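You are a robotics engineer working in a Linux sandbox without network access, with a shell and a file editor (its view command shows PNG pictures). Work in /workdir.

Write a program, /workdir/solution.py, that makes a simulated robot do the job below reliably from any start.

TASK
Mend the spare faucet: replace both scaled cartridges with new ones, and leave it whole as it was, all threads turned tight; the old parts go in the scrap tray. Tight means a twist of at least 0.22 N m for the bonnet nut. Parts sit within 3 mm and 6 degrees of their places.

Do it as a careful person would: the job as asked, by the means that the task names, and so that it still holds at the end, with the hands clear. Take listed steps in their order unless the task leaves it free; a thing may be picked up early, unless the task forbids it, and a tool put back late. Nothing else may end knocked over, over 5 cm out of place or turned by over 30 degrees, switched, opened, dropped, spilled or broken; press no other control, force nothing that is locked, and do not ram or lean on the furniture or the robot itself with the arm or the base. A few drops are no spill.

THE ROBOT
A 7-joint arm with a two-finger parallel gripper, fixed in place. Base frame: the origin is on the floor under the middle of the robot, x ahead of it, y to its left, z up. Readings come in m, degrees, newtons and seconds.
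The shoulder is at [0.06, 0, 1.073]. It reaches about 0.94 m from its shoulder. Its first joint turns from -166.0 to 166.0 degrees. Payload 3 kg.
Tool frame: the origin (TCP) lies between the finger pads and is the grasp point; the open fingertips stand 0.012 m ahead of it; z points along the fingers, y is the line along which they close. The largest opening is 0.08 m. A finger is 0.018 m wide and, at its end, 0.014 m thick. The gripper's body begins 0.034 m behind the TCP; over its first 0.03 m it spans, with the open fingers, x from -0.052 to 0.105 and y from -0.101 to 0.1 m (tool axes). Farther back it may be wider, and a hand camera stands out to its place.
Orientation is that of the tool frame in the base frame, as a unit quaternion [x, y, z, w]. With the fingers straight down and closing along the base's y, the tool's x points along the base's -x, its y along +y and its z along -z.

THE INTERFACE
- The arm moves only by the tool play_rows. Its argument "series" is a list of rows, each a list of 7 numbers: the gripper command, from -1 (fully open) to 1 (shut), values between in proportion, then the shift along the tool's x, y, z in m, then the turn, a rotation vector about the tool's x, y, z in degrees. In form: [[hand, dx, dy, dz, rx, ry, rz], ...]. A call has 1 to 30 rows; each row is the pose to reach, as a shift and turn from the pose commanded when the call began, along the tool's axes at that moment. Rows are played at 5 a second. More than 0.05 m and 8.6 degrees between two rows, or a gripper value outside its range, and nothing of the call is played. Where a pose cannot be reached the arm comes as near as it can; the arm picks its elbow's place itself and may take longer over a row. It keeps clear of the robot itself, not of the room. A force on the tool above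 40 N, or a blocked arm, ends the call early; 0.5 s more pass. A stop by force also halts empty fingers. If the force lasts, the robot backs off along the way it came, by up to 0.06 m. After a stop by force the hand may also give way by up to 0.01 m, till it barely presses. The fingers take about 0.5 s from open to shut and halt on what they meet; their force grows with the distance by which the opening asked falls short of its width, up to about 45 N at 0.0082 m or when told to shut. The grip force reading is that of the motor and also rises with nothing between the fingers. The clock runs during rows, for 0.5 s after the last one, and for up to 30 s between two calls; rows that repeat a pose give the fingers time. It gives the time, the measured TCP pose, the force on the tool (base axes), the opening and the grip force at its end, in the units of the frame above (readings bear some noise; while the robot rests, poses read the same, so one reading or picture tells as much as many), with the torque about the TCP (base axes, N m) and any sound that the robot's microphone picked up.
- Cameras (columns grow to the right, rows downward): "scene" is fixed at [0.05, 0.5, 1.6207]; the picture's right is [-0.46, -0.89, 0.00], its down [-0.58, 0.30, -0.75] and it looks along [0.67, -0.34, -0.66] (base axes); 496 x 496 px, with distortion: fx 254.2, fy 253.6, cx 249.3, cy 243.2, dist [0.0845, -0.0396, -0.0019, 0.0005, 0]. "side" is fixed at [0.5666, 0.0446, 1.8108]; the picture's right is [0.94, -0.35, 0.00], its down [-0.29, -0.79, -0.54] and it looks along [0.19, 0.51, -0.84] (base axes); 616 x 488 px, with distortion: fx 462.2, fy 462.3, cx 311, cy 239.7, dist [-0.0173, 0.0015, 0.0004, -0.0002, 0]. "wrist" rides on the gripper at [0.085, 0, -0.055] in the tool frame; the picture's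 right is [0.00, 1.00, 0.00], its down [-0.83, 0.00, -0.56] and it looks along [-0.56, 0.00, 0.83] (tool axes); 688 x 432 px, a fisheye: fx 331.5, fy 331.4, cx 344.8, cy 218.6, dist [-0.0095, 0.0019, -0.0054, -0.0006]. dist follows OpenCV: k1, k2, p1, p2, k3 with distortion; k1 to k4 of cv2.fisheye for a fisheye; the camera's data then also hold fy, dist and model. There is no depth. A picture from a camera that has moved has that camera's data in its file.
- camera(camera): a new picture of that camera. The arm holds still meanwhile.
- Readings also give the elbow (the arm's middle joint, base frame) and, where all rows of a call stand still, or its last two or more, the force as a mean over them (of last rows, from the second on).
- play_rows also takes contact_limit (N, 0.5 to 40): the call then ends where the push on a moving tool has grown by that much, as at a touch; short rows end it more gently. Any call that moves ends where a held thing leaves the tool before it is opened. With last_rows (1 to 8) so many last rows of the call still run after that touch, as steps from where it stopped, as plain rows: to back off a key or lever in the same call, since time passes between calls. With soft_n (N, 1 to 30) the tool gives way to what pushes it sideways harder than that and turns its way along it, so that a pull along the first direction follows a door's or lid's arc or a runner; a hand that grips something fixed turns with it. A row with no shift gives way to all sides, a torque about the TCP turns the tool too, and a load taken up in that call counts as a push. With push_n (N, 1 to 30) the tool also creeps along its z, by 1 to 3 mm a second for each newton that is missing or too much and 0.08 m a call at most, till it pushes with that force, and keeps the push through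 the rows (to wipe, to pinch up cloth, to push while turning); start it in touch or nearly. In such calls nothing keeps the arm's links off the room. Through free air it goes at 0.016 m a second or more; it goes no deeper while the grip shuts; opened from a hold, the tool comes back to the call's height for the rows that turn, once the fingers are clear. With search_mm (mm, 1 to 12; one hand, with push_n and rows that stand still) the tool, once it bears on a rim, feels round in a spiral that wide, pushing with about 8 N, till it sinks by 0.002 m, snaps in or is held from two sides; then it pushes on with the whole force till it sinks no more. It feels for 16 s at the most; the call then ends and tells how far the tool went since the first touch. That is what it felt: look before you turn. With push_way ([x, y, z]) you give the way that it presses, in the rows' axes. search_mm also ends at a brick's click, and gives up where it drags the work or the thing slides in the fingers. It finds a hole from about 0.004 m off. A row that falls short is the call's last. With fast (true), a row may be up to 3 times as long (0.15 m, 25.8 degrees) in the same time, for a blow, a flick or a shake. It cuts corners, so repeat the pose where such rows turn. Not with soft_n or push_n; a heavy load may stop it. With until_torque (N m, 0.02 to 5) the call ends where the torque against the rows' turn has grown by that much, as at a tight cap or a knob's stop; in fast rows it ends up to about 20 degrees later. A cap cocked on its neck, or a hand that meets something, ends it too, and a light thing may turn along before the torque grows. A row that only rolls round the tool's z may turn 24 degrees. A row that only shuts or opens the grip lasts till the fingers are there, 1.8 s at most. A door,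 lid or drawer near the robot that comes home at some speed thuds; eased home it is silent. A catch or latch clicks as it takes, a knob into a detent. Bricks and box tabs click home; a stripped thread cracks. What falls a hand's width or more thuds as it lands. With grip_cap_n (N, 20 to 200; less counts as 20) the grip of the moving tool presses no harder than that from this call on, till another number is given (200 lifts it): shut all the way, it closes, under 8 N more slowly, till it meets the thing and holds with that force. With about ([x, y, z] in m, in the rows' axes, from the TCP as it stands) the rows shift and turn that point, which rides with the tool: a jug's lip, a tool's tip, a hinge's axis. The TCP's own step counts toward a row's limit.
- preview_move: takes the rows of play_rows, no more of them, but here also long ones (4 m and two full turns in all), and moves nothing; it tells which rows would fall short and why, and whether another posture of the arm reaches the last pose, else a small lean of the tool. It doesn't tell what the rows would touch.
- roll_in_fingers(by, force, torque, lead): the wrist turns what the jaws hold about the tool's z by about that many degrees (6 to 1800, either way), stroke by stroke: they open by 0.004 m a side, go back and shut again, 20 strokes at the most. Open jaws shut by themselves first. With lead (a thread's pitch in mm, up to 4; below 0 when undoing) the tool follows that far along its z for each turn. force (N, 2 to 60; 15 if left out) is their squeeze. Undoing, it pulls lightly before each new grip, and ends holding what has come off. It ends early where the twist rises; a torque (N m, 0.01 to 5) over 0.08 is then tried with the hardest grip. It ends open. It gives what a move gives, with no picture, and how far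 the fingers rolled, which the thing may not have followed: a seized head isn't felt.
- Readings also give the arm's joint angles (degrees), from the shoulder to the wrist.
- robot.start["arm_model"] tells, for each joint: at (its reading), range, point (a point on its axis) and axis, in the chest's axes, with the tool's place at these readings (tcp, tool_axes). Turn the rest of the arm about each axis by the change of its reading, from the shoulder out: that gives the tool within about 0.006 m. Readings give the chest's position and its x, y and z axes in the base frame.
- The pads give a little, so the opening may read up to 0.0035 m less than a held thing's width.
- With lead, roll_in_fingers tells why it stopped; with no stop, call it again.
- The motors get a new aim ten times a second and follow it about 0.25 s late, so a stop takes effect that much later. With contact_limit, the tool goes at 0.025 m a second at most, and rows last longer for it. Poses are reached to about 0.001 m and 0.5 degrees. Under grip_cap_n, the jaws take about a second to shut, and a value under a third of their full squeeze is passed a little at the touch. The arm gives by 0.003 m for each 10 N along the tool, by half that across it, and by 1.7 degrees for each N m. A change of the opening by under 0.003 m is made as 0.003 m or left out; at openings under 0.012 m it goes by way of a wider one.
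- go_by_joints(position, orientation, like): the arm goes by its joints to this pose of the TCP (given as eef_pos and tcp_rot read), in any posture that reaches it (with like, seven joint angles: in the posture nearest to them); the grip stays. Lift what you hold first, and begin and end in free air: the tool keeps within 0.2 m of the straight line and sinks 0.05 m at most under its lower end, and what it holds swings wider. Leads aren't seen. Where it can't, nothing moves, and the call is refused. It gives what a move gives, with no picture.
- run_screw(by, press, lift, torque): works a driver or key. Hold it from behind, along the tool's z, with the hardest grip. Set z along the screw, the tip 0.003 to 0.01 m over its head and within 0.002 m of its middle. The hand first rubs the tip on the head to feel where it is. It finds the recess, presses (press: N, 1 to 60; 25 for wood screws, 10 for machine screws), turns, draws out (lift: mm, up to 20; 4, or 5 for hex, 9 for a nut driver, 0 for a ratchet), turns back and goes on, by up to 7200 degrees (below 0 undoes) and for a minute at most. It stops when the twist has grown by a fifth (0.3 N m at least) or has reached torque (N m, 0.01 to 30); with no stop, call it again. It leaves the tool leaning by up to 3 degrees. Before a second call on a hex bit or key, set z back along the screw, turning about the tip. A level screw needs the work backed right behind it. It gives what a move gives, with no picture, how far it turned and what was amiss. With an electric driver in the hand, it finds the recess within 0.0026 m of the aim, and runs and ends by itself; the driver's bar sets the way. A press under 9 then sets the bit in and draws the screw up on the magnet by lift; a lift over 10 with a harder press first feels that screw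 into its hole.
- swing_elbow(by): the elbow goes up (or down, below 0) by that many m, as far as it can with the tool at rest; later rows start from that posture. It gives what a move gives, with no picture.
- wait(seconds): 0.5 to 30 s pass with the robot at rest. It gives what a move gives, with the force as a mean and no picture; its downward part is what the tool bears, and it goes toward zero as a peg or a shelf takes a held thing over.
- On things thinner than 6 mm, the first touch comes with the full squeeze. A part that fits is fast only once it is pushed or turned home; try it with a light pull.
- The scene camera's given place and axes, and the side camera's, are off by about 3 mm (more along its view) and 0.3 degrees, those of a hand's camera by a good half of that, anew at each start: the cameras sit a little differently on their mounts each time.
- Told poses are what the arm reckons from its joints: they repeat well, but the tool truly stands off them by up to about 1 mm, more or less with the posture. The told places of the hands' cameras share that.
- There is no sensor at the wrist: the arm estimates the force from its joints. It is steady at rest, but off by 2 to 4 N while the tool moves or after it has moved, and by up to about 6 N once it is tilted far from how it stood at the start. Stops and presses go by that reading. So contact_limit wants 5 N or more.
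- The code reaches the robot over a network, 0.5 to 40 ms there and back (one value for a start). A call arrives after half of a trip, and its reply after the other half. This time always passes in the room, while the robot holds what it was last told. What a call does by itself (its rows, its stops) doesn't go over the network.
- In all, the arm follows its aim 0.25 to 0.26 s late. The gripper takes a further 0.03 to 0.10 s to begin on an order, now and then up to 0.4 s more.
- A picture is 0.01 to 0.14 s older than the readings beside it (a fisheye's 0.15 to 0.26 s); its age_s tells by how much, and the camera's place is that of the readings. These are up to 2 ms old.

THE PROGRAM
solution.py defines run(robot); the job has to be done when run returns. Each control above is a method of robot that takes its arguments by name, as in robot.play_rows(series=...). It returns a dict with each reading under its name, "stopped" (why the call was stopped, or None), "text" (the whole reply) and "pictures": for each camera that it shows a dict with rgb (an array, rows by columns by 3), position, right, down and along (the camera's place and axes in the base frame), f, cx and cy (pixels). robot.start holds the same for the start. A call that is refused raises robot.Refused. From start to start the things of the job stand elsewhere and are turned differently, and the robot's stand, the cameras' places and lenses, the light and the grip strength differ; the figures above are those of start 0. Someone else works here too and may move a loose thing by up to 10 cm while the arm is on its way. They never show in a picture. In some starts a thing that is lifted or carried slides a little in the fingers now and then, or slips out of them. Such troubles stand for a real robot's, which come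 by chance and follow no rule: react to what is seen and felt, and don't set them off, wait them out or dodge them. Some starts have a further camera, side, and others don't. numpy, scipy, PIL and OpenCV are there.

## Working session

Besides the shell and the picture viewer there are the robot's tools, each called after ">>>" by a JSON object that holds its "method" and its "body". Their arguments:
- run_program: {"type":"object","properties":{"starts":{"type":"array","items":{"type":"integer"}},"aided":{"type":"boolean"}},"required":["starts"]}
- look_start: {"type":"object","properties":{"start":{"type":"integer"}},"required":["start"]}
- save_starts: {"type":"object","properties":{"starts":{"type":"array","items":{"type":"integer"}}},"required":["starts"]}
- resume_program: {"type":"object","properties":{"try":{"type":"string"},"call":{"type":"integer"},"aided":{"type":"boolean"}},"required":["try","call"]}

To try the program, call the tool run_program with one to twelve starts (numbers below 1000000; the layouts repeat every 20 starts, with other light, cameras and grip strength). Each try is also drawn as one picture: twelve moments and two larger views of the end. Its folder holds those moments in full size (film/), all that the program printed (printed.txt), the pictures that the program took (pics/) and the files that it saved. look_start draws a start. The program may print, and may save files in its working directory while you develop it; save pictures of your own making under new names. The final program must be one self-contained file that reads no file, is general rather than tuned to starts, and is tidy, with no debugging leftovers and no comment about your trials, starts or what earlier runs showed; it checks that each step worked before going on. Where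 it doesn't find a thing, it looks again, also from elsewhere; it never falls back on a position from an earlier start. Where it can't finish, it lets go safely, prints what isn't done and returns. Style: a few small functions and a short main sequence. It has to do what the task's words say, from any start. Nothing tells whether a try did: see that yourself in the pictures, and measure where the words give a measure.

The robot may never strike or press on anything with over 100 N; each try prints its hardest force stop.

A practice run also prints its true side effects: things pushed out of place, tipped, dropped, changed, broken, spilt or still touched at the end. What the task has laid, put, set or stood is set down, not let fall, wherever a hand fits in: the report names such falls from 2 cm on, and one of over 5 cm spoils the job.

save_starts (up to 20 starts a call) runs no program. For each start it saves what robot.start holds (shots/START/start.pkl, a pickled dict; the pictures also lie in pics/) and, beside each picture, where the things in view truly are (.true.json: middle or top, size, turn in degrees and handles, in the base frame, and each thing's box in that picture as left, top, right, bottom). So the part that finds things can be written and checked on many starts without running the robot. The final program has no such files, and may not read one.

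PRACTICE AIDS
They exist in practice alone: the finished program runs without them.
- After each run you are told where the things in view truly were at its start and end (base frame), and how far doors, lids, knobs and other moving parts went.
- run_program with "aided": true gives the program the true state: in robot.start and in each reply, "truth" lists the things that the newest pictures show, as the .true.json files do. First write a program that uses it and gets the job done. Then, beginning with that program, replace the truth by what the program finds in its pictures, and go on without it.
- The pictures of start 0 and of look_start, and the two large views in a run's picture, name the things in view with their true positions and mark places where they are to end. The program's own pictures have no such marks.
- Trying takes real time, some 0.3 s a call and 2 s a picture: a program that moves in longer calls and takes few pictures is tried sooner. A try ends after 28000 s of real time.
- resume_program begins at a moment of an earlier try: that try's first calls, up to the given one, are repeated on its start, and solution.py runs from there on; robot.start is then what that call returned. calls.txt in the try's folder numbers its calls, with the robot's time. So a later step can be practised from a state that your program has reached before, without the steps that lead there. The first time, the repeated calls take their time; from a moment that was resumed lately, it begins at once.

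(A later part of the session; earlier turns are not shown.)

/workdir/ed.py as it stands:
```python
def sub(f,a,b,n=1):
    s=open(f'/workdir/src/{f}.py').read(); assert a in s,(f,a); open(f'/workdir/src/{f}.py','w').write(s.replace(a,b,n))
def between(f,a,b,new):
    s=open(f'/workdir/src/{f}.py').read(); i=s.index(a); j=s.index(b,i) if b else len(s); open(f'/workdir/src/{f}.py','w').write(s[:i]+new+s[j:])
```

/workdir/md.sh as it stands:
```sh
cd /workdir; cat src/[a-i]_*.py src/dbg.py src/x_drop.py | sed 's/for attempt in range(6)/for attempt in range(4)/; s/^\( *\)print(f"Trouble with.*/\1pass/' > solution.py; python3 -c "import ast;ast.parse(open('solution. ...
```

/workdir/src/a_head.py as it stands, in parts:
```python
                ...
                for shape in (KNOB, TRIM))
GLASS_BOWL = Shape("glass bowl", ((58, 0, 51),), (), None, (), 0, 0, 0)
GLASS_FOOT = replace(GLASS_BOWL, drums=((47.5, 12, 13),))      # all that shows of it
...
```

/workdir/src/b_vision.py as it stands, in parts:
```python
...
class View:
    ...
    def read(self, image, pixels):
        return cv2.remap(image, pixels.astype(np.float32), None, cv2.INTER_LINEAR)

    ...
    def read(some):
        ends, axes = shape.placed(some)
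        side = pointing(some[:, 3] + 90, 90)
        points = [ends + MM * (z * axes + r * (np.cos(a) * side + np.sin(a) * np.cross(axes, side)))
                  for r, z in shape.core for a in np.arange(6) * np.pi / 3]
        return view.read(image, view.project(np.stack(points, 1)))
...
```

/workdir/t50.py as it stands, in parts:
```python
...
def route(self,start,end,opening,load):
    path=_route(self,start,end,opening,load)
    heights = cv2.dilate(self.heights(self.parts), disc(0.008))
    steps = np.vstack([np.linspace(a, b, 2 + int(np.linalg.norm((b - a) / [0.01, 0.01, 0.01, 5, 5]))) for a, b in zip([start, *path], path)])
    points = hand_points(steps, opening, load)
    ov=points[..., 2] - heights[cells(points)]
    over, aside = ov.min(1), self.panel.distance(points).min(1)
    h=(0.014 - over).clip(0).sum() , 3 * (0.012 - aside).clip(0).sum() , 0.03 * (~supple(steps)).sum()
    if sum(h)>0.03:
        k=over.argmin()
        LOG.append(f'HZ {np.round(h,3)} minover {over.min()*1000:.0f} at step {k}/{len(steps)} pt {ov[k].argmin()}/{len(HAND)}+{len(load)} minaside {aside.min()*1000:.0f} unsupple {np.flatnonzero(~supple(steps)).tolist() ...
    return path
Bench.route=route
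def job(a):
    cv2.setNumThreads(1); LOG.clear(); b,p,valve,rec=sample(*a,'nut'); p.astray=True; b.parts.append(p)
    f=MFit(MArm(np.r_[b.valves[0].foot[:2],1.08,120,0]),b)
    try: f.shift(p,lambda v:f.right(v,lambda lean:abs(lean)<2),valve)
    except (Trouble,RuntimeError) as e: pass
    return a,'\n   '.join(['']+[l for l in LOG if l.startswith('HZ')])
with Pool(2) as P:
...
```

```bash
cd /workdir; python3 - <<'E'
s=open('t50.py').read()
s=s[:s.index('def job')]+'''def job(a):
    mock.job(a); return a,'\\n   '.join(['']+[l for l in LOG if l.startswith('HZ')])
with Pool(2) as P:
    for r in P.imap(job,sys.argv[1:]): print(*r,flush=True)
'''
open('t56.py','w').write(s.replace('sum(h)>0.03','sum(h)>0.06'))
E
python3 t56.py 0 2 13 15 16 17 | sed 's/  */ /g' | cut -c1-220
```

```text
0 
 HZ [0.064 0. 0. ] minover -7 at step 61/65 pt 1617/1282+0 minaside 18 unsupple [] [ 0.533 0.325 0.956 77.066 -20. ] -> [ 0.701 0.651 0.962 195.443 55. ] n=5
 HZ [0.098 0. 0. ] minover -14 at step 2/39 pt 1677/1282+60 minaside 21 unsupple [] [ 0.701 0.651 0.955 195.443 55. ] -> [ 0.51 0.543 0.949 180.443 55. ] n=5
 HZ [0.157 0. 0. ] minover -18 at step 15/16 pt 1283/1282+60 minaside 251 unsupple [] [ 0.641 0.385 1.014 150.508 0. ] -> [ 0.743 0.4 0.918 165.508 0. ] n=1
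 HZ [0.066 0. 0. ] minover -8 at step 0/50 pt 1301/1282+0 minaside 252 unsupple [] [ 0.743 0.4 0.914 165.508 0. ] -> [ 0.641 0.385 1.002 78.508 0. ] n=5
 HZ [0.103 0. 0. ] minover -19 at step 0/17 pt 1283/1282+60 minaside 250 unsupple [] [ 0.743 0.4 0.917 165.508 0. ] -> [ 0.641 0.385 1.028 150.508 0. ] n=1
2 
 HZ [0.109 0. 0. ] minover -13 at step 29/32 pt 895/1282+60 minaside 162 unsupple [] [ 0.494 0.569 1.014 103.653 0. ] -> [ 0.368 0.587 0.919 73.653 0. ] n=5
 HZ [0.133 0. 0. ] minover -17 at step 0/32 pt 895/1282+0 minaside 126 unsupple [] [ 0.368 0.587 0.915 73.653 0. ] -> [ 0.494 0.569 1.002 31.653 0. ] n=5
 HZ [0.135 0. 0. ] minover -17 at step 26/29 pt 895/1282+0 minaside 162 unsupple [] [ 0.494 0.569 1.002 66.303 0. ] -> [ 0.368 0.587 0.915 73.653 0. ] n=5
 HZ [0.116 0. 0. ] minover -14 at step 0/29 pt 895/1282+60 minaside 162 unsupple [] [ 0.368 0.587 0.918 73.653 0. ] -> [ 0.494 0.569 1.028 103.653 0. ] n=5
 HZ [0.122 0. 0. ] minover -18 at step 16/17 pt 1286/1282+60 minaside 267 unsupple [] [ 0.481 0.42 1.014 137.955 0. ] -> [ 0.585 0.43 0.919 167.955 0. ] n=1
 HZ [0.096 0. 0. ] minover -19 at step 0/18 pt 1286/1282+60 minaside 267 unsupple [] [ 0.585 0.43 0.918 167.955 0. ] -> [ 0.481 0.42 1.028 137.955 0. ] n=1
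13 
 HZ [0.153 0. 0. ] minover -18 at step 15/16 pt 1286/1282+60 minaside 252 unsupple [] [ 0.643 0.388 1.015 159.663 0. ] -> [ 0.743 0.407 0.919 144.663 0. ] n=1
 HZ [0.1 0. 0. ] minover -19 at step 0/17 pt 1286/1282+60 minaside 252 unsupple [] [ 0.743 0.407 0.918 144.663 0. ] -> [ 0.643 0.388 1.029 159.663 0. ] n=1
15 
 HZ [0.135 0. 0. ] minover -18 at step 32/35 pt 1286/1282+60 minaside 151 unsupple [] [ 0.592 0.419 1.015 107.212 0. ] -> [ 0.69 0.31 0.919 152.212 0. ] n=5
 HZ [0.142 0. 0. ] minover -19 at step 0/34 pt 1286/1282+60 minaside 150 unsupple [] [ 0.69 0.31 0.918 152.212 0. ] -> [ 0.592 0.419 1.029 107.212 0. ] n=5
16 
 HZ [0.135 0. 0. ] minover -18 at step 35/38 pt 1286/1282+60 minaside 134 unsupple [] [ 0.613 0.529 1.015 94.719 0. ] -> [ 0.69 0.407 0.919 154.719 0. ] n=5
 HZ [0.129 0. 0. ] minover -19 at step 0/23 pt 1286/1282+60 minaside 134 unsupple [] [ 0.69 0.407 0.918 154.719 0. ] -> [ 0.613 0.529 1.029 94.719 0. ] n=1
 HZ [0.143 0. 0. ] minover -18 at step 16/17 pt 1283/1282+60 minaside 238 unsupple [] [ 0.582 0.382 1.015 132.191 0. ] -> [ 0.69 0.4 0.919 162.191 0. ] n=1
 HZ [0.08 0. 0. ] minover -19 at step 0/18 pt 1283/1282+60 minaside 238 unsupple [] [ 0.69 0.4 0.918 162.191 0. ] -> [ 0.582 0.382 1.029 132.191 0. ] n=1
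17 
 HZ [0.069 0. 0. ] minover -6 at step 0/44 pt 359/1282+0 minaside 77 unsupple [] [ 0.668 0.415 0.915 137.196 0. ] -> [ 0.555 0.534 1.003 32.196 0. ] n=5
 HZ [0.069 0. 0. ] minover -6 at step 32/35 pt 359/1282+0 minaside 105 unsupple [] [ 0.555 0.534 1.003 114.11 0. ] -> [ 0.668 0.415 0.915 137.196 0. ] n=5
```

```bash
cd /workdir; PYTHONPATH=. python3 - <<'E'
from ed import *
sub('a_head','''((58, 0, 51),), (), None, (), 0, 0, 0)''','''((64, 0, 52),), (), None, (), 0, 0, 0)       # with a margin''')
E
python3 t53.py 0 2 4 13 15 16 | cut -c1-200; ./md.sh
```

```text
0 ok bowl 67 h(189,-95)r5 b(-81,-102)r4 n(-126,-113)r5 n(93,-118)r5 c(-192,-133)r5 b(137,-107)r5 maxhaz 0.098
2 ok bowl 71 h(212,-102)r5 b(82,-128)r3 c(-97,-104)r5 b(-188,-111)r3 maxhaz 0.135
4 ok bowl 16 h(178,-6)r4 b(-51,126)r5 c(-58,118)r4 b(-170,-79)r5 maxhaz 0
13 ok bowl 68 h(-87,-124)r5 b(155,-74)r4 n(99,-95)r5 n(225,-73)r3 c(-91,-110)r5 b(163,-72)r5 maxhaz 0
15 ok bowl 9 h(130,-112)r4 b(-33,99)r4 c(-95,-111)r5 b(-26,99)r4 maxhaz 0.148
16 ok bowl 10 h(67,-142)r4 b(147,-90)r3 c(-86,-102)r4 b(-21,99)r4 maxhaz 0.171
1655 solution.py
```

>>> {"method": "run_program", "body": {"starts": [1,2,5,6,10,11,12,15], "aided": true}}

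```text
start 1: the program ran to its end; ended at 699 s after 411 calls; force stops 0; side effects: none; picture: runs/042_start1/film.png
truly, at the start (base frame, m): spare faucet middle [0.539, 0.362, 0.919], turned -99.0 degrees; brass cartridge middle [0.587, 0.596, 0.894], turned -35.0 degrees; trim sleeve middle [0.58, 0.432, 0.928], turned -99.0 degrees; brass cartridge middle [0.461, 0.533, 0.894], turned 79.0 degrees; trim sleeve middle [0.557, 0.283, 0.928], turned -99.0 degrees; hot knob middle [0.58, 0.432, 0.968], turned -99.0 degrees; cold knob middle [0.557, 0.283, 0.968], turned -99.0 degrees; scrap tray top [0.52, 0.154, 0.864], turned -88.0 degrees; scrap tray middle [0.52, 0.154, 0.872], turned -88.0 degrees
truly, at the end (base frame, m): spare faucet middle [0.539, 0.362, 0.919], turned -99.0 degrees; brass cartridge middle [0.587, 0.596, 0.894], turned -35.0 degrees; trim sleeve middle [0.582, 0.431, 0.928], turned -98.0 degrees; brass cartridge middle [0.581, 0.432, 0.94], turned 80.0 degrees; trim sleeve middle [0.557, 0.284, 0.928], turned -99.0 degrees; hot knob middle [0.58, 0.432, 0.968], turned -96.0 degrees; cold knob middle [0.557, 0.283, 0.968], turned -99.0 degrees; scaled cartridge middle [0.526, 0.152, 0.898], turned -96.0 degrees; scrap tray top [0.52, 0.154, 0.864], turned -88.0 degrees; cartridge holder middle [0.605, 0.545, 0.871], turned -90.0 degrees; vitamin tablet middle [0.726, 0.474, 0.867], turned -90.0 degrees; vitamin tablet middle [0.726, 0.502, 0.867], turned -90.0 degrees; tablet dish middle [0.74, 0.5, 0.868], turned -90.0 degrees; vitamin tablet middle [0.726, 0.53, 0.867], turned -90.0 degrees; calcium tablet middle [0.754, 0.474, 0.867], turned -90.0 degrees; calcium tablet middle [0.754, 0.502, 0.867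], turned -90.0 degrees
truly, parts that move: tablet press lever turns from 0 (shut) to 95 (open) degrees: 95 at the start, 95 to 95 on the way, 95 at the end; saturday morning lid turns from 0 (shut) to 110 (open) degrees: -0 at the start, -0 to -0 on the way, -0 at the end; friday morning lid turns from 0 (shut) to 110 (open) degrees: -0 at the start, -0 to -0 on the way, -0 at the end; thursday morning lid turns from 0 (shut) to 110 (open) degrees: -0 at the start, -0 to -0 on the way, -0 at the end; top right bench drawer slides from 0 (shut) to 359 (open) mm: 0 at the start, 0 to 0 on the way, 0 at the end
Not mended: the cold and the hot side, because one side is enough.
cpu 109

start 2: the program ran to its end; ended at 651 s after 365 calls; force stops 0; side effects: fc nut hot on the floor; picture: runs/042_start2/film.png
truly, at the start (base frame, m): spare faucet middle [0.459, 0.497, 0.919], turned -95.0 degrees; brass cartridge middle [0.58, 0.725, 0.894], turned 117.0 degrees; trim sleeve middle [0.495, 0.569, 0.928], turned -95.0 degrees; brass cartridge middle [0.351, 0.663, 0.894], turned 19.0 degrees; trim sleeve middle [0.481, 0.42, 0.928], turned -95.0 degrees; hot knob middle [0.495, 0.569, 0.968], turned -95.0 degrees; cold knob middle [0.481, 0.42, 0.968], turned -95.0 degrees; scrap tray top [0.478, 0.272, 0.864], turned -92.0 degrees; scrap tray middle [0.478, 0.272, 0.872], turned -92.0 degrees; salt crock middle [0.668, 0.285, 0.898], turned -90.0 degrees
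truly, at the end (base frame, m): spare faucet middle [0.458, 0.497, 0.919], turned -95.0 degrees; brass cartridge middle [0.58, 0.725, 0.894], turned 117.0 degrees; trim sleeve middle [0.369, 0.407, 0.882], turned -90.0 degrees; brass cartridge middle [0.495, 0.571, 0.94], turned 18.0 degrees; trim sleeve middle [0.481, 0.42, 0.928], turned -95.0 degrees; bonnet nut middle [-0.43, 0.486, 0.018], turned 142.0 degrees; hot knob middle [0.37, 0.407, 0.921], turned -91.0 degrees; cold knob middle [0.481, 0.42, 0.968], turned -95.0 degrees; scrap tray top [0.478, 0.272, 0.864], turned -92.0 degrees; scrap tray middle [0.478, 0.272, 0.872], turned -92.0 degrees; top right bench drawer middle [0.516, 0.496, 0.714], slid to 0.0 (shut 0.0, open 0.359); salt crock middle [0.668, 0.285, 0.898], turned -90.0 degrees; glass blending bowl middle [0.662, 0.422, 0.885], turned -90.0 degrees
truly, parts that move: tablet press lever turns from 0 (shut) to 95 (open) degrees: 95 at the start, 95 to 95 on the way, 95 at the end; saturday morning lid turns from 0 (shut) to 110 (open) degrees: -0 at the start, -0 to -0 on the way, -0 at the end; friday morning lid turns from 0 (shut) to 110 (open) degrees: -0 at the start, -0 to -0 on the way, -0 at the end; top right bench drawer slides from 0 (shut) to 359 (open) mm: 0 at the start, 0 to 0 on the way, 0 at the end; thursday morning lid turns from 0 (shut) to 110 (open) degrees: -0 at the start, -0 to -0 on the way, -0 at the end; second right bench drawer slides from 0 (shut) to 359 (open) mm: 0 at the start, 0 to 0 on the way, 0 at the end; mirror dimmer turns from 0 (shut) to 120 (open) degrees: 0 at the start, 0 to 0 on the way, 0 at the end
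Not mended: the cold and the hot side, because the bonnet nut could not be dealt with.
cpu 162

start 5: the program ran to its end; ended at 565 s after 306 calls; force stops 0; side effects: none; picture: runs/042_start5/film.png
truly, at the start (base frame, m): spare faucet middle [0.489, 0.4, 0.919], turned -93.0 degrees; brass cartridge middle [0.455, 0.56, 0.894], turned -65.0 degrees; trim sleeve middle [0.522, 0.474, 0.928], turned -93.0 degrees; brass cartridge middle [0.445, 0.624, 0.894], turned 36.0 degrees; trim sleeve middle [0.515, 0.324, 0.928], turned -93.0 degrees; hot knob middle [0.522, 0.474, 0.968], turned -93.0 degrees; cold knob middle [0.515, 0.324, 0.968], turned -93.0 degrees; scrap tray top [0.477, 0.185, 0.864], turned -102.0 degrees; scrap tray middle [0.477, 0.185, 0.872], turned -102.0 degrees
truly, at the end (base frame, m): spare faucet middle [0.489, 0.4, 0.919], turned -93.0 degrees; brass cartridge middle [0.522, 0.475, 0.94], turned -69.0 degrees; trim sleeve middle [0.63, 0.483, 0.882], turned -92.0 degrees; brass cartridge middle [0.445, 0.624, 0.894], turned 36.0 degrees; trim sleeve middle [0.515, 0.324, 0.928], turned -93.0 degrees; bonnet nut middle [0.448, 0.483, 0.878], turned 178.0 degrees; hot knob middle [0.63, 0.483, 0.921], turned -92.0 degrees; cold knob middle [0.515, 0.324, 0.968], turned -93.0 degrees; scaled cartridge middle [0.48, 0.183, 0.898], turned -90.0 degrees; scrap tray top [0.477, 0.185, 0.864], turned -102.0 degrees; scrap tray middle [0.477, 0.185, 0.872], turned -102.0 degrees; glass blending bowl middle [0.712, 0.322, 0.885], turned -90.0 degrees; cartridge holder middle [0.555, 0.595, 0.871], turned -90.0 degrees; vitamin tablet middle [0.676, 0.524, 0.867], turned -90.0 degrees; vitamin tablet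 middle [0.676, 0.552, 0.867], turned -90.0 degrees; tablet press lever middle [0.843, 0.43, 1.017], turned to 95.0 degrees (shut 0.0, open 95.0)
truly, parts that move: tablet press lever turns from 0 (shut) to 95 (open) degrees: 95 at the start, 95 to 95 on the way, 95 at the end; saturday morning lid turns from 0 (shut) to 110 (open) degrees: -0 at the start, -0 to -0 on the way, -0 at the end; friday morning lid turns from 0 (shut) to 110 (open) degrees: -0 at the start, -0 to -0 on the way, -0 at the end; thursday morning lid turns from 0 (shut) to 110 (open) degrees: -0 at the start, -0 to -0 on the way, -0 at the end; top right bench drawer slides from 0 (shut) to 359 (open) mm: 0 at the start, 0 to 0 on the way, 0 at the end
Not mended: the cold and the hot side, because the bonnet nut could not be dealt with.
cpu 141

start 6: the program ran to its end; ended at 814 s after 474 calls; force stops 0; side effects: none; picture: runs/042_start6/film.png
truly, at the start (base frame, m): spare faucet middle [0.535, 0.47, 0.919], turned -80.0 degrees; brass cartridge middle [0.667, 0.36, 0.894], turned 94.0 degrees; trim sleeve middle [0.551, 0.549, 0.928], turned -80.0 degrees; brass cartridge middle [0.607, 0.659, 0.9], turned -95.0 degrees; trim sleeve middle [0.576, 0.401, 0.928], turned -80.0 degrees; hot knob middle [0.551, 0.549, 0.968], turned -80.0 degrees; cold knob middle [0.576, 0.401, 0.968], turned -80.0 degrees; scrap tray top [0.555, 0.244, 0.864], turned -93.0 degrees
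truly, at the end (base frame, m): spare faucet middle [0.534, 0.47, 0.919], turned -80.0 degrees; brass cartridge middle [0.667, 0.36, 0.894], turned 94.0 degrees; trim sleeve middle [0.55, 0.55, 0.928], turned -81.0 degrees; brass cartridge middle [0.549, 0.549, 0.94], turned -48.0 degrees; trim sleeve middle [0.576, 0.402, 0.928], turned -80.0 degrees; hot knob middle [0.55, 0.55, 0.968], turned -81.0 degrees; cold knob middle [0.576, 0.402, 0.968], turned -80.0 degrees; scaled cartridge middle [0.557, 0.243, 0.898], turned -78.0 degrees; scrap tray top [0.555, 0.244, 0.864], turned -93.0 degrees; cartridge holder middle [0.579, 0.662, 0.871], turned -95.0 degrees; vitamin tablet middle [0.726, 0.574, 0.867], turned -90.0 degrees; vitamin tablet middle [0.726, 0.602, 0.867], turned -90.0 degrees; vitamin tablet middle [0.726, 0.63, 0.867], turned -90.0 degrees; tablet dish middle [0.74, 0.6, 0.868], turned -90.0 degrees; calcium tablet middle [0.754, 0.574, 0.867], turned -90.0 degrees; calcium tablet middle [0.754, 0.602, 0.867], turned -90.0 degrees
truly, parts that move: tablet press lever turns from 0 (shut) to 95 (open) degrees: 95 at the start, 95 to 95 on the way, 95 at the end; saturday morning lid turns from 0 (shut) to 110 (open) degrees: -0 at the start, -0 to -0 on the way, -0 at the end; friday morning lid turns from 0 (shut) to 110 (open) degrees: -0 at the start, -0 to -0 on the way, -0 at the end; top right bench drawer slides from 0 (shut) to 359 (open) mm: 0 at the start, 0 to 0 on the way, 0 at the end; thursday morning lid turns from 0 (shut) to 110 (open) degrees: -0 at the start, -0 to -0 on the way, -0 at the end; wednesday morning lid turns from 0 (shut) to 110 (open) degrees: -0 at the start, -0 to -0 on the way, -0 at the end
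Not mended: the cold and the hot side, because one side is enough.
cpu 110

start 10: the program ran to its end; ended at 742 s after 418 calls; force stops 0; side effects: none; picture: runs/042_start10/film.png
truly, at the start (base frame, m): spare faucet middle [0.563, 0.466, 0.919], turned -93.0 degrees; brass cartridge middle [0.705, 0.362, 0.894], turned -147.0 degrees; trim sleeve middle [0.597, 0.539, 0.928], turned -93.0 degrees; brass cartridge middle [0.683, 0.527, 0.894], turned -95.0 degrees; trim sleeve middle [0.589, 0.389, 0.928], turned -93.0 degrees; hot knob middle [0.598, 0.539, 0.968], turned -93.0 degrees; cold knob middle [0.589, 0.389, 0.968], turned -93.0 degrees; scrap tray top [0.651, 0.235, 0.864], turned -97.0 degrees
truly, at the end (base frame, m): spare faucet middle [0.564, 0.466, 0.919], turned -93.0 degrees; brass cartridge middle [0.705, 0.362, 0.894], turned -147.0 degrees; trim sleeve middle [0.533, 0.642, 0.882], turned -63.0 degrees; brass cartridge middle [0.598, 0.539, 0.94], turned 174.0 degrees; trim sleeve middle [0.589, 0.389, 0.928], turned -93.0 degrees; bonnet nut middle [0.878, 0.571, 0.877], turned 54.0 degrees; hot knob middle [0.532, 0.642, 0.921], turned -63.0 degrees; cold knob middle [0.589, 0.389, 0.968], turned -93.0 degrees; scaled cartridge middle [0.659, 0.236, 0.898], turned -91.0 degrees; scrap tray top [0.651, 0.235, 0.864], turned -97.0 degrees; scrap tray middle [0.651, 0.235, 0.872], turned -97.0 degrees; glass blending bowl middle [0.813, 0.371, 0.885], turned -91.0 degrees; salt crock middle [0.818, 0.235, 0.898], turned -90.0 degrees; cartridge holder middle [0.655, 0.645, 0.871], turned -90.0 degrees; vitamin tablet middle [0.776, 0.574, 0.867], turned -90.0 degrees; tablet press middle [0.85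, 0.48, 0.886], turned -90.0 degrees
truly, parts that move: top right bench drawer slides from 0 (shut) to 359 (open) mm: 0 at the start, 0 to 0 on the way, 0 at the end; saturday morning lid turns from 0 (shut) to 110 (open) degrees: -0 at the start, -0 to -0 on the way, -0 at the end; friday morning lid turns from 0 (shut) to 110 (open) degrees: -0 at the start, -0 to -0 on the way, -0 at the end; tablet press lever turns from 0 (shut) to 95 (open) degrees: 95 at the start, 95 to 95 on the way, 95 at the end
Not mended: the cold and the hot side, because the bonnet nut could not be dealt with.
cpu 205

start 11: the program ran to its end; ended at 673 s after 370 calls; force stops 0; side effects: none; picture: runs/042_start11/film.png
truly, at the start (base frame, m): spare faucet middle [0.593, 0.445, 0.919], turned -94.0 degrees; brass cartridge middle [0.53, 0.648, 0.894], turned -114.0 degrees; trim sleeve middle [0.628, 0.518, 0.928], turned -94.0 degrees; brass cartridge middle [0.694, 0.66, 0.9], turned -111.0 degrees; trim sleeve middle [0.618, 0.368, 0.928], turned -94.0 degrees; hot knob middle [0.628, 0.518, 0.968], turned -94.0 degrees; cold knob middle [0.618, 0.368, 0.968], turned -94.0 degrees; scrap tray top [0.574, 0.223, 0.864], turned -89.0 degrees; scrap tray middle [0.574, 0.223, 0.872], turned -89.0 degrees
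truly, at the end (base frame, m): spare faucet middle [0.593, 0.445, 0.919], turned -93.0 degrees; brass cartridge middle [0.53, 0.648, 0.894], turned -114.0 degrees; trim sleeve middle [0.628, 0.52, 0.928], turned -92.0 degrees; brass cartridge middle [0.627, 0.519, 0.94], turned -112.0 degrees; trim sleeve middle [0.619, 0.369, 0.928], turned -93.0 degrees; hot knob middle [0.627, 0.518, 0.968], turned -92.0 degrees; cold knob middle [0.619, 0.369, 0.968], turned -93.0 degrees; scaled cartridge middle [0.577, 0.221, 0.898], turned -94.0 degrees; scrap tray top [0.574, 0.223, 0.864], turned -89.0 degrees; cartridge holder middle [0.667, 0.67, 0.871], turned -111.0 degrees; vitamin tablet middle [0.776, 0.574, 0.867], turned -90.0 degrees; vitamin tablet middle [0.776, 0.602, 0.867], turned -90.0 degrees; tablet dish middle [0.79, 0.6, 0.868], turned -90.0 degrees; calcium tablet middle [0.804, 0.574, 0.867], turned -90.0 degrees; vitamin tablet middle [0.776, 0.63, 0.867], turned -90.0 degrees; calcium tablet middle [0.804, 0.602, 0.867], turned -90.0 degrees
truly, parts that move: tablet press lever turns from 0 (shut) to 95 (open) degrees: 95 at the start, 95 to 95 on the way, 95 at the end; top right bench drawer slides from 0 (shut) to 359 (open) mm: 0 at the start, 0 to 0 on the way, 0 at the end; saturday morning lid turns from 0 (shut) to 110 (open) degrees: -0 at the start, -0 to -0 on the way, -0 at the end; friday morning lid turns from 0 (shut) to 110 (open) degrees: -0 at the start, -0 to -0 on the way, -0 at the end; thursday morning lid turns from 0 (shut) to 110 (open) degrees: -0 at the start, -0 to -0 on the way, -0 at the end
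Not mended: the cold and the hot side, because one side is enough.
cpu 90

start 12: the program ran to its end; ended at 709 s after 391 calls; force stops 0; side effects: none; picture: runs/042_start12/film.png
truly, at the start (base frame, m): spare faucet middle [0.433, 0.504, 0.919], turned -84.0 degrees; brass cartridge middle [0.498, 0.692, 0.9], turned -96.0 degrees; trim sleeve middle [0.454, 0.582, 0.928], turned -84.0 degrees; brass cartridge middle [0.57, 0.381, 0.894], turned -172.0 degrees; trim sleeve middle [0.471, 0.433, 0.928], turned -84.0 degrees; hot knob middle [0.454, 0.582, 0.968], turned -84.0 degrees; cold knob middle [0.471, 0.433, 0.968], turned -84.0 degrees; scrap tray top [0.436, 0.29, 0.864], turned -98.0 degrees; scrap tray middle [0.436, 0.29, 0.872], turned -98.0 degrees; cartridge holder middle [0.526, 0.689, 0.871], turned -96.0 degrees
truly, at the end (base frame, m): spare faucet middle [0.433, 0.504, 0.919], turned -82.0 degrees; brass cartridge middle [0.452, 0.582, 0.94], turned -81.0 degrees; trim sleeve middle [0.453, 0.583, 0.928], turned -83.0 degrees; brass cartridge middle [0.57, 0.381, 0.894], turned -172.0 degrees; trim sleeve middle [0.472, 0.434, 0.928], turned -82.0 degrees; hot knob middle [0.452, 0.582, 0.968], turned -84.0 degrees; cold knob middle [0.473, 0.433, 0.968], turned -82.0 degrees; scaled cartridge middle [0.441, 0.288, 0.898], turned -83.0 degrees; scrap tray top [0.436, 0.29, 0.864], turned -98.0 degrees; cartridge holder middle [0.525, 0.689, 0.871], turned -95.0 degrees; vitamin tablet middle [0.626, 0.624, 0.867], turned -90.0 degrees; vitamin tablet middle [0.626, 0.652, 0.867], turned -90.0 degrees; vitamin tablet middle [0.626, 0.68, 0.867], turned -90.0 degrees; tablet dish middle [0.64, 0.65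, 0.868], turned -90.0 degrees; calcium tablet middle [0.654, 0.624, 0.867], turned -90.0 degrees; calcium tablet middle [0.654, 0.652, 0.867], turned -90.0 degrees
truly, parts that move: saturday morning lid turns from 0 (shut) to 110 (open) degrees: -0 at the start, -0 to -0 on the way, -0 at the end; friday morning lid turns from 0 (shut) to 110 (open) degrees: -0 at the start, -0 to -0 on the way, -0 at the end; tablet press lever turns from 0 (shut) to 95 (open) degrees: 95 at the start, 95 to 95 on the way, 95 at the end; top right bench drawer slides from 0 (shut) to 359 (open) mm: 0 at the start, 0 to 0 on the way, 0 at the end; mirror dimmer turns from 0 (shut) to 120 (open) degrees: 0 at the start, 0 to 0 on the way, 0 at the end
Not mended: the cold and the hot side, because one side is enough.
cpu 89

start 15: the program ran to its end; ended at 647 s after 370 calls; force stops 1, the hardest at 40 N; side effects: none; picture: runs/042_start15/film.png
truly, at the start (base frame, m): spare faucet middle [0.561, 0.344, 0.919], turned -90.0 degrees; brass cartridge middle [0.517, 0.544, 0.894], turned 35.0 degrees; trim sleeve middle [0.592, 0.419, 0.928], turned -90.0 degrees; brass cartridge middle [0.466, 0.582, 0.894], turned -33.0 degrees; trim sleeve middle [0.591, 0.269, 0.928], turned -90.0 degrees; hot knob middle [0.592, 0.419, 0.968], turned -90.0 degrees; cold knob middle [0.591, 0.269, 0.968], turned -90.0 degrees; scrap tray top [0.517, 0.126, 0.864], turned -84.0 degrees; scrap tray middle [0.517, 0.126, 0.872], turned -84.0 degrees
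truly, at the end (base frame, m): spare faucet middle [0.562, 0.344, 0.919], turned -90.0 degrees; brass cartridge middle [0.593, 0.419, 0.94], turned 41.0 degrees; trim sleeve middle [0.48, 0.474, 0.882], turned -90.0 degrees; brass cartridge middle [0.466, 0.582, 0.894], turned -33.0 degrees; trim sleeve middle [0.591, 0.269, 0.928], turned -90.0 degrees; bonnet nut middle [0.517, 0.309, 0.873], turned 140.0 degrees; hot knob middle [0.48, 0.475, 0.921], turned -90.0 degrees; cold knob middle [0.591, 0.269, 0.968], turned -90.0 degrees; scaled cartridge middle [0.525, 0.121, 0.898], turned -88.0 degrees; scrap tray top [0.517, 0.126, 0.864], turned -84.0 degrees; glass blending bowl middle [0.762, 0.272, 0.885], turned -90.0 degrees; scrap tray middle [0.517, 0.126, 0.872], turned -84.0 degrees; vitamin tablet middle [0.726, 0.474, 0.867], turned -90.0 degrees; tablet press lever middle [0.893, 0.38, 1.017], turned to 95.0 degrees (shut 0.0, open 95.0); cartridge holder middle [0.605, 0.545, 0.871], turned -90.0 degrees; vitamin tablet middle [0.726, 0.502, 0.867], turned -90.0 degrees
truly, parts that move: tablet press lever turns from 0 (shut) to 95 (open) degrees: 95 at the start, 95 to 95 on the way, 95 at the end; saturday morning lid turns from 0 (shut) to 110 (open) degrees: -0 at the start, -0 to -0 on the way, -0 at the end; friday morning lid turns from 0 (shut) to 110 (open) degrees: -0 at the start, -0 to -0 on the way, -0 at the end; top right bench drawer slides from 0 (shut) to 359 (open) mm: 0 at the start, 0 to 0 on the way, 0 at the end; thursday morning lid turns from 0 (shut) to 110 (open) degrees: -0 at the start, -0 to -0 on the way, -0 at the end
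Not mended: the cold and the hot side, because the bonnet nut could not be dealt with.
cpu 137
```

```bash
cd /workdir && ls && cat mk.sh && wc -l src/*.py && ls runs | tail -12
```

```text
__pycache__
col.py
drops.py
e1.py
e10.py
e11.py
e12.py
e13.py
e14.py
e15.py
e16.py
e17.py
e18.py
e19.py
e2.py
e20.py
e21.py
e22.py
e23.py
e24.py
e25.py
e26.py
e3.py
e4.py
e5.py
e6.py
e7.py
e8.py
e9.py
ed.py
final.py
geo.py
kb.py
kit.py
lg.py
lib0.py
md.sh
mk.sh
mock.py
moved.py
mx.sh
off.py
pics
prof.py
prof2.py
runs
shots
slides.py
solution.py
src
src_026
src_034
src_036
src_037
src_038
src_039
src_041
start0
states.py
t1.py
t10.py
t11.py
t12.py
t13.py
t14.py
t15.py
t16.py
t17.py
t18.py
t19.py
t2.py
t20.py
t21.py
t22.py
t23.py
t24.py
t25.py
t26.py
t27.py
t28.py
t29.py
t3.py
t30.py
t31.py
t32.py
t33.py
t34.py
t35.py
t36.py
t37.py
t38.py
t39.py
t4.py
t40.py
t41.py
t42.py
t43.py
t44.py
t45.py
t46.py
t47.py
t48.py
t49.py
t5.py
t50.py
t51.py
t52.py
t53.py
t54.py
t55.py
t56.py
t6.py
t7.py
t8.py
t9.py
tile.py
truth.py
v
zoom.py
#!/bin/bash
cd /workdir; cat src/[a-i]_*.py src/dbg.py > solution.py; python3 -m py_compile solution.py && wc -l solution.py
  132 src/a_head.py
  224 src/b_vision.py
  148 src/c_arm.py
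   40 src/d_stereo.py
   42 src/dbg.py
  117 src/e_chart.py
  448 src/f_bench.py
   85 src/g_survey.py
  349 src/h_fitter.py
   37 src/i_main.py
   33 src/x_drop.py
    9 src/x_exp.py
    2 src/x_survey.py
 1666 total
041_start4
041_start421
041_start6
041_start9
042_start1
042_start10
042_start11
042_start12
042_start15
042_start2
042_start5
042_start6
```

```bash
cd /workdir && cat src/a_head.py src/c_arm.py
```

```text
"""Replace both cartridges of the spare faucet, one side after the other."""
from dataclasses import dataclass, replace
from functools import cached_property, partial

import cv2
import numpy as np
from scipy.optimize import least_squares
from scipy.spatial import cKDTree
from scipy.spatial.transform import Rotation

UP = np.array([0.0, 0.0, 1.0])
MM = 0.001

# Colours as (log red/green, log blue/green) with the spread allowed on each.
RED, BLUE = (1.25, -0.28, 0.55, 0.3), (-0.45, 0.42, 0.35, 0.28)
BRASS, GREEN = (0.36, -1.0, 0.2, 0.5), (-0.1, -0.28, 0.14, 0.2)
ORANGE, PALE_ORANGE = (0.73, -0.85, 0.33, 0.6), (0.65, -0.65, 0.33, 0.6)


class Trouble(Exception):
    """A step did not work out."""


def unit(v):
    return v / (np.linalg.norm(v, axis=-1, keepdims=True) + 1e-12)


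def square_to(v, axis):
    """The direction nearest to v that is square to an axis."""
    return unit(v - (v * axis).sum(-1, keepdims=True) * axis)


def pointing(heading, tilt):
    """The direction that leans from straight up toward a heading."""
    heading, tilt = np.broadcast_arrays(np.radians(heading), np.radians(tilt))
    return np.stack([np.sin(tilt) * np.cos(heading), np.sin(tilt) * np.sin(heading), np.cos(tilt)], -1)


def in_batches(function, rows, size=2000):
    return np.concatenate([function(some) for some in np.array_split(rows, len(rows) // size + 1)])


def grid(*axes):
    return np.stack(np.meshgrid(*axes, indexing="ij"), -1).reshape(-1, len(axes))


def span(half, step):
    n = int(np.ceil(half / step - 1e-6))
    return np.arange(-n, n + 1) * step


# ---------------------------------------------------------------- the parts

@dataclass(frozen=True)
class Shape:
    """A turned part. Lengths are in mm, heights from its lower end.

    Its pose is the place that it rests on (x, y, z), the heading of its top, and its tilt.
    """
    name: str
    drums: tuple        # (radius, low, high) of each cylinder
    holes: tuple        # (radius, height, facing up or down)
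    tint: tuple
    core: tuple         # (radius, height) of rings that lie in the tinted stuff
    grip: float         # where the fingers take it
    width: float        # how wide it is there
    seat: float         # its height above the counter when it is fitted

    @property
    def length(self):
        return max(high for _, _, high in self.drums) * MM

    @property
    def radius(self):
        return max(r for r, _, _ in self.drums) * MM

    @property
    def slender(self):
        return self.length > 4 * self.radius

    @property
    def kernel(self):
        """A standing shape that lies inside this one, whichever way that rests."""
        half = min(self.radius, self.length / 2) / MM
        return replace(self, drums=((half, 0, 2 * half),), core=((0.7 * half, half), (0.3 * half, half)))

    def rise(self, tilt):
        """How high its middle is above what it rests on."""
        return np.abs(np.cos(np.radians(tilt))) * self.length / 2 + np.abs(np.sin(np.radians(tilt))) * self.radius

    def drift(self, tilt, tip):
        """How far it shifts as it tips into a tilt."""
        return -self.rise(tilt) * np.tan(np.radians(tip))

    def placed(self, poses):
        """Its lower end and its axis at each pose."""
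        axes = pointing(poses[..., 3], poses[..., 4])
        return poses[..., :3] + self.rise(poses[..., 4:]) * UP - axes * self.length / 2, axes

    @cached_property
    def edges(self):
        """Radius, height, angle, facing and kind (0 rim, 1 hole, 2 flank) of edge points."""
        def ring(r, z, face, kind):
            return [(r * MM, z * MM, a, face, kind) for a in np.linspace(-np.pi, np.pi, int(8 + 1.3 * r), False)]
        points = [p for r, z, face in self.holes for p in ring(r, z, face, 1)]
        for r, low, high in self.drums:
            points += ring(r, low, -1, 0) + ring(r, high, 1, 0)
            points += [(r * MM, z * MM, side, 0, 2) for z in np.arange(low + 2, high, 4.0) for side in (-1, 1)]
        return np.array(points, np.float32).T


STEM = ((6, 36, 43.75), (4, 44, 68.5))
OLD = Shape("scaled cartridge", ((9, 4, 36), *STEM), (), GREEN, ((4, 10), (4, 24), (1, 56)), 57, 8, 46)
NEW = replace(OLD, name="new cartridge", tint=BRASS, drums=(*OLD.drums, (9, 20.6, 21.4), (7, 0, 0.2)))
IN_HOLDER = replace(NEW, drums=((13.25, 2, 18), (9, 23, 36), *STEM), holes=((10.5, 18, 1),), core=((4, 30), (1, 56)))
BOSS = Shape("valve body", ((13.55, 13, 24.25),), ((10.5, 24, 1),), BRASS, ((12, 24),), 0, 0, 46)
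NUT = Shape("bonnet nut", ((17.8, 0, 27),), ((6.6, 27, 1), (14, 0, -1)), BRASS, ((13, 26), (13, 12)), 26, 35, 58)
SLEEVE = Shape("sleeve", ((23.75, 0, 44),), ((6.2, 44, 1), (21, 0, -1)), None, ((15, 12), (15, 40)), 36, 47.5, 46)
KNOB = Shape("knob", ((21.9, 10, 28), (19.3, 30.5, 31.8)), (), None, ((11, 32),), 24, 43.5, 91)
TRIM = Shape("knob and sleeve", ((23.75, 1.5, 46.5), (22, 54.75, 74.5), (19.5, 76.2, 76.8)), ((21, 0, -1),),
             None, ((11, 77),), 47.5, 47, 46)
KNOBS, TRIMS = ([replace(shape, name=f"{side} {shape.name}", tint=tint) for side, tint in (("cold", BLUE), ("hot", RED))]
                for shape in (KNOB, TRIM))
GLASS_BOWL = Shape("glass bowl", ((64, 0, 52),), (), None, (), 0, 0, 0)       # with a margin
GLASS_FOOT = replace(GLASS_BOWL, drums=((47.5, 12, 13),))      # all that shows of it
KNOB_SPACING = 0.150
KNOB_HEIGHT = 0.034
HOLDER_FLOOR, TRAY_FLOOR = 0.006, 0.004
BOARD_TOP, DECK_TOP = 0.030, 0.046
PITCH = 0.002 / 360     # of the nut's thread, for each degree
THREAD = 1080           # degrees from its start to its end
FULL_TWIST = 0.4        # N m; tight is 0.22, and the reading is rough


# ------------------------------------------------------------------ the arm

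SHOULDER = np.array([0.06, 0.0, 1.073])
UPPER_ARM, FOREARM = 0.3266, 0.3928
FINGERTIP = 0.012
GIVE = 0.0004       # of the arm, for each newton
RISE = np.array([0.0, 0.0, 1.0, 0.0, 0.0])


def hand_axes(yaw, lean=0.0):
    """The tool's axes as columns. A positive lean raises the camera's side."""
    x, z = -pointing(yaw, lean + 90), -pointing(yaw, lean)
    return np.stack([x, np.cross(z, x), z], -1)


def bearing(at):
    return np.degrees(np.arctan2(at[..., 1], at[..., 0] - SHOULDER[0]))


def wrist(pose):
    """The wrist's place and the forearm's direction from it, with the elbow up."""
    fingers = hand_axes(pose[..., 3], pose[..., 4])[..., 2]
    joint = flange = pose[..., :3] - 0.207 * fingers
    for _ in range(3):
        far = np.linalg.norm(SHOULDER - joint, axis=-1, keepdims=True)
        back = (SHOULDER - joint) / far
        rise = 0.21 + np.arccos(np.clip((far ** 2 + FOREARM ** 2 - UPPER_ARM ** 2) / (2 * FOREARM * far), -1, 1))
        back = np.cos(rise) * back + np.sin(rise) * square_to(UP, back)
        joint = flange + 0.088 * square_to(back, fingers)
    return joint, back


def slack(pose):
    """How much farther the arm could stretch at this pose."""
    return UPPER_ARM + FOREARM - 0.004 - np.linalg.norm(wrist(pose)[0] - SHOULDER, axis=-1)


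def supple(pose):
    """Whether the wrist's joints allow this pose."""
    forearm = (hand_axes(pose[..., 3], pose[..., 4]) * wrist(pose)[1][..., None]).sum(-2)
    twist = (np.degrees(np.arctan2(forearm[..., 1], forearm[..., 0])) + 135) % 360 - 135
    return (np.abs(twist - 45) < 143) & (np.abs(pose[..., 3] - bearing(pose) - twist) < 85) & (forearm[..., 2] > -0.94)


def reachable(pose):
    return (slack(pose) > 0) & supple(pose)


def within_reach(pose):
    """The pose (x, y, z, yaw, lean), drawn in toward the shoulder as far as the arm needs."""
    pose = np.array(pose, float)
    while slack(pose) < 0:
        pose[:3] += 0.001 * square_to(SHOULDER - pose[:3], UP)
    return pose


class Arm:
    """Moves of the hand to poses (x, y, z, yaw, lean), reckoned from its measured pose."""

    def __init__(self, robot):
        self.robot = robot
        self.opening = 0.08
        self.mount = np.zeros(6)
        self.note(robot.start)

    def note(self, reply):
        self.reply = reply
        self.at = np.array(reply["eef_pos"], float)
        self.axes = Rotation.from_quat(reply["tcp_rot"]).as_matrix()
        self.width = reply["grip_width"]
        self.lean = np.degrees(np.arctan2(self.axes[2, 0], -self.axes[2, 2]))
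        lowest = bearing(self.at) - reply["joint angles"][6] - 180
        self.yaw = lowest + (np.degrees(np.arctan2(-self.axes[0, 1], self.axes[1, 1])) - lowest) % 360
        self.pose = np.r_[self.at, self.yaw, self.lean]

    def play(self, rows, **options):
        """Play rows of an opening, a shift and a turn; tells whether the call was stopped."""
        series = [[float(np.clip(1 - row[0] / 0.04, -1, 1)), *map(float, row[1:])] for row in rows]
        self.opening = rows[-1][0]
        self.note(self.robot.play_rows(series=series, **options))
        if "left the tool" in self.reply["text"]:
            raise Trouble("the part slipped out of the fingers")
        return bool(self.reply["stopped"])

    def row(self, pose):
        turn = Rotation.from_matrix(self.axes.T @ hand_axes(*pose[3:]))
        return np.r_[self.opening, (pose[:3] - self.at) @ self.axes, turn.as_rotvec(degrees=True)]

    def go(self, *path, step=0.03, **options):
        """Follow straight lines through poses; tells whether a touch ended the move."""
        poses = []
        for start, end in zip((self.pose, *path), path):
            count = max(np.linalg.norm((end - start)[:3]) / step, np.linalg.norm((end - start)[3:]) / 7.5)
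            if count > 0.02 or end is path[-1]:
                poses += [*map(within_reach, np.linspace(start, end, int(count) + 2)[1:])]
                poses += [poses[-1]] * (1 if end is path[-1] else 2)
        return any(self.play([*map(self.row, poses[i:i + 22])], **options) for i in range(0, len(poses), 22))

    def move(self, *path, **options):
        """A move through free air, which has to arrive."""
        for rest in (path, path[-1:]):
            if self.go(*rest, **options):
                break
            if np.linalg.norm(self.at - within_reach(path[-1])[:3]) < 0.004:
                return
        raise Trouble("the hand was held up on its way")

    def settle(self, pose):
        """Go to a pose close by, exactly."""
        for _ in range(2):
            if (np.abs(self.pose - within_reach(pose)) > [0.0004, 0.0004, 0.003, 2, 0.8]).any():
                self.go(pose, contact_limit=12)

    def sink_to(self, pose, force):
        """Go down to a pose right below, or until the hand bears with a force; gives how far it is off."""
        self.go(np.r_[pose[:2], max(self.at[2] - 0.004, pose[2]), pose[3:]], pose, contact_limit=force)
        return np.abs(self.at - pose[:3]).max()

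    def press(self, depth, force):
        """Go straight down by a depth, or until the hand bears with a force."""
        depths = np.linspace(0, depth + force * GIVE, 26)[1:]
        self.play([self.row(self.pose - depth * RISE) for depth in depths], contact_limit=force)

    def feel_in(self):
        """Feel round in a small spiral under a light push, until what is held sinks."""
        self.play([[self.opening, 0, 0, 0, 0, 0, 0]] * 2, push_n=7, search_mm=3)

    def grip(self, opening):
        self.play([[opening, 0, 0, 0, 0, 0, 0]])

    def roll(self, angle, sink=0.0, step=22, **options):
        """Turn about the fingers' axis, clockwise from above, going down meanwhile."""
        return self.play([[self.opening, 0, 0, share * sink, 0, 0, share * angle] for share in shares(angle, step)], **options)

    def regrip(self, angle, sink=0.0):
        """Let go, turn about the fingers' axis, and shut again."""
        turn = [[self.width + 0.009, 0, 0, share * sink, 0, 0, share * angle] for share in (0, *shares(angle, 22), 1)]
        self.play([*turn, [0, *turn[-1][1:]]])

    def look(self, camera="wrist"):
        picture = self.robot.camera(camera=camera)["pictures"][camera]
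        return View(picture, self.mount) if camera == "wrist" else View(picture)


def shares(angle, step):
    return [*np.linspace(0, 1, int(abs(angle) / step) + 2)[1:], 1]
```

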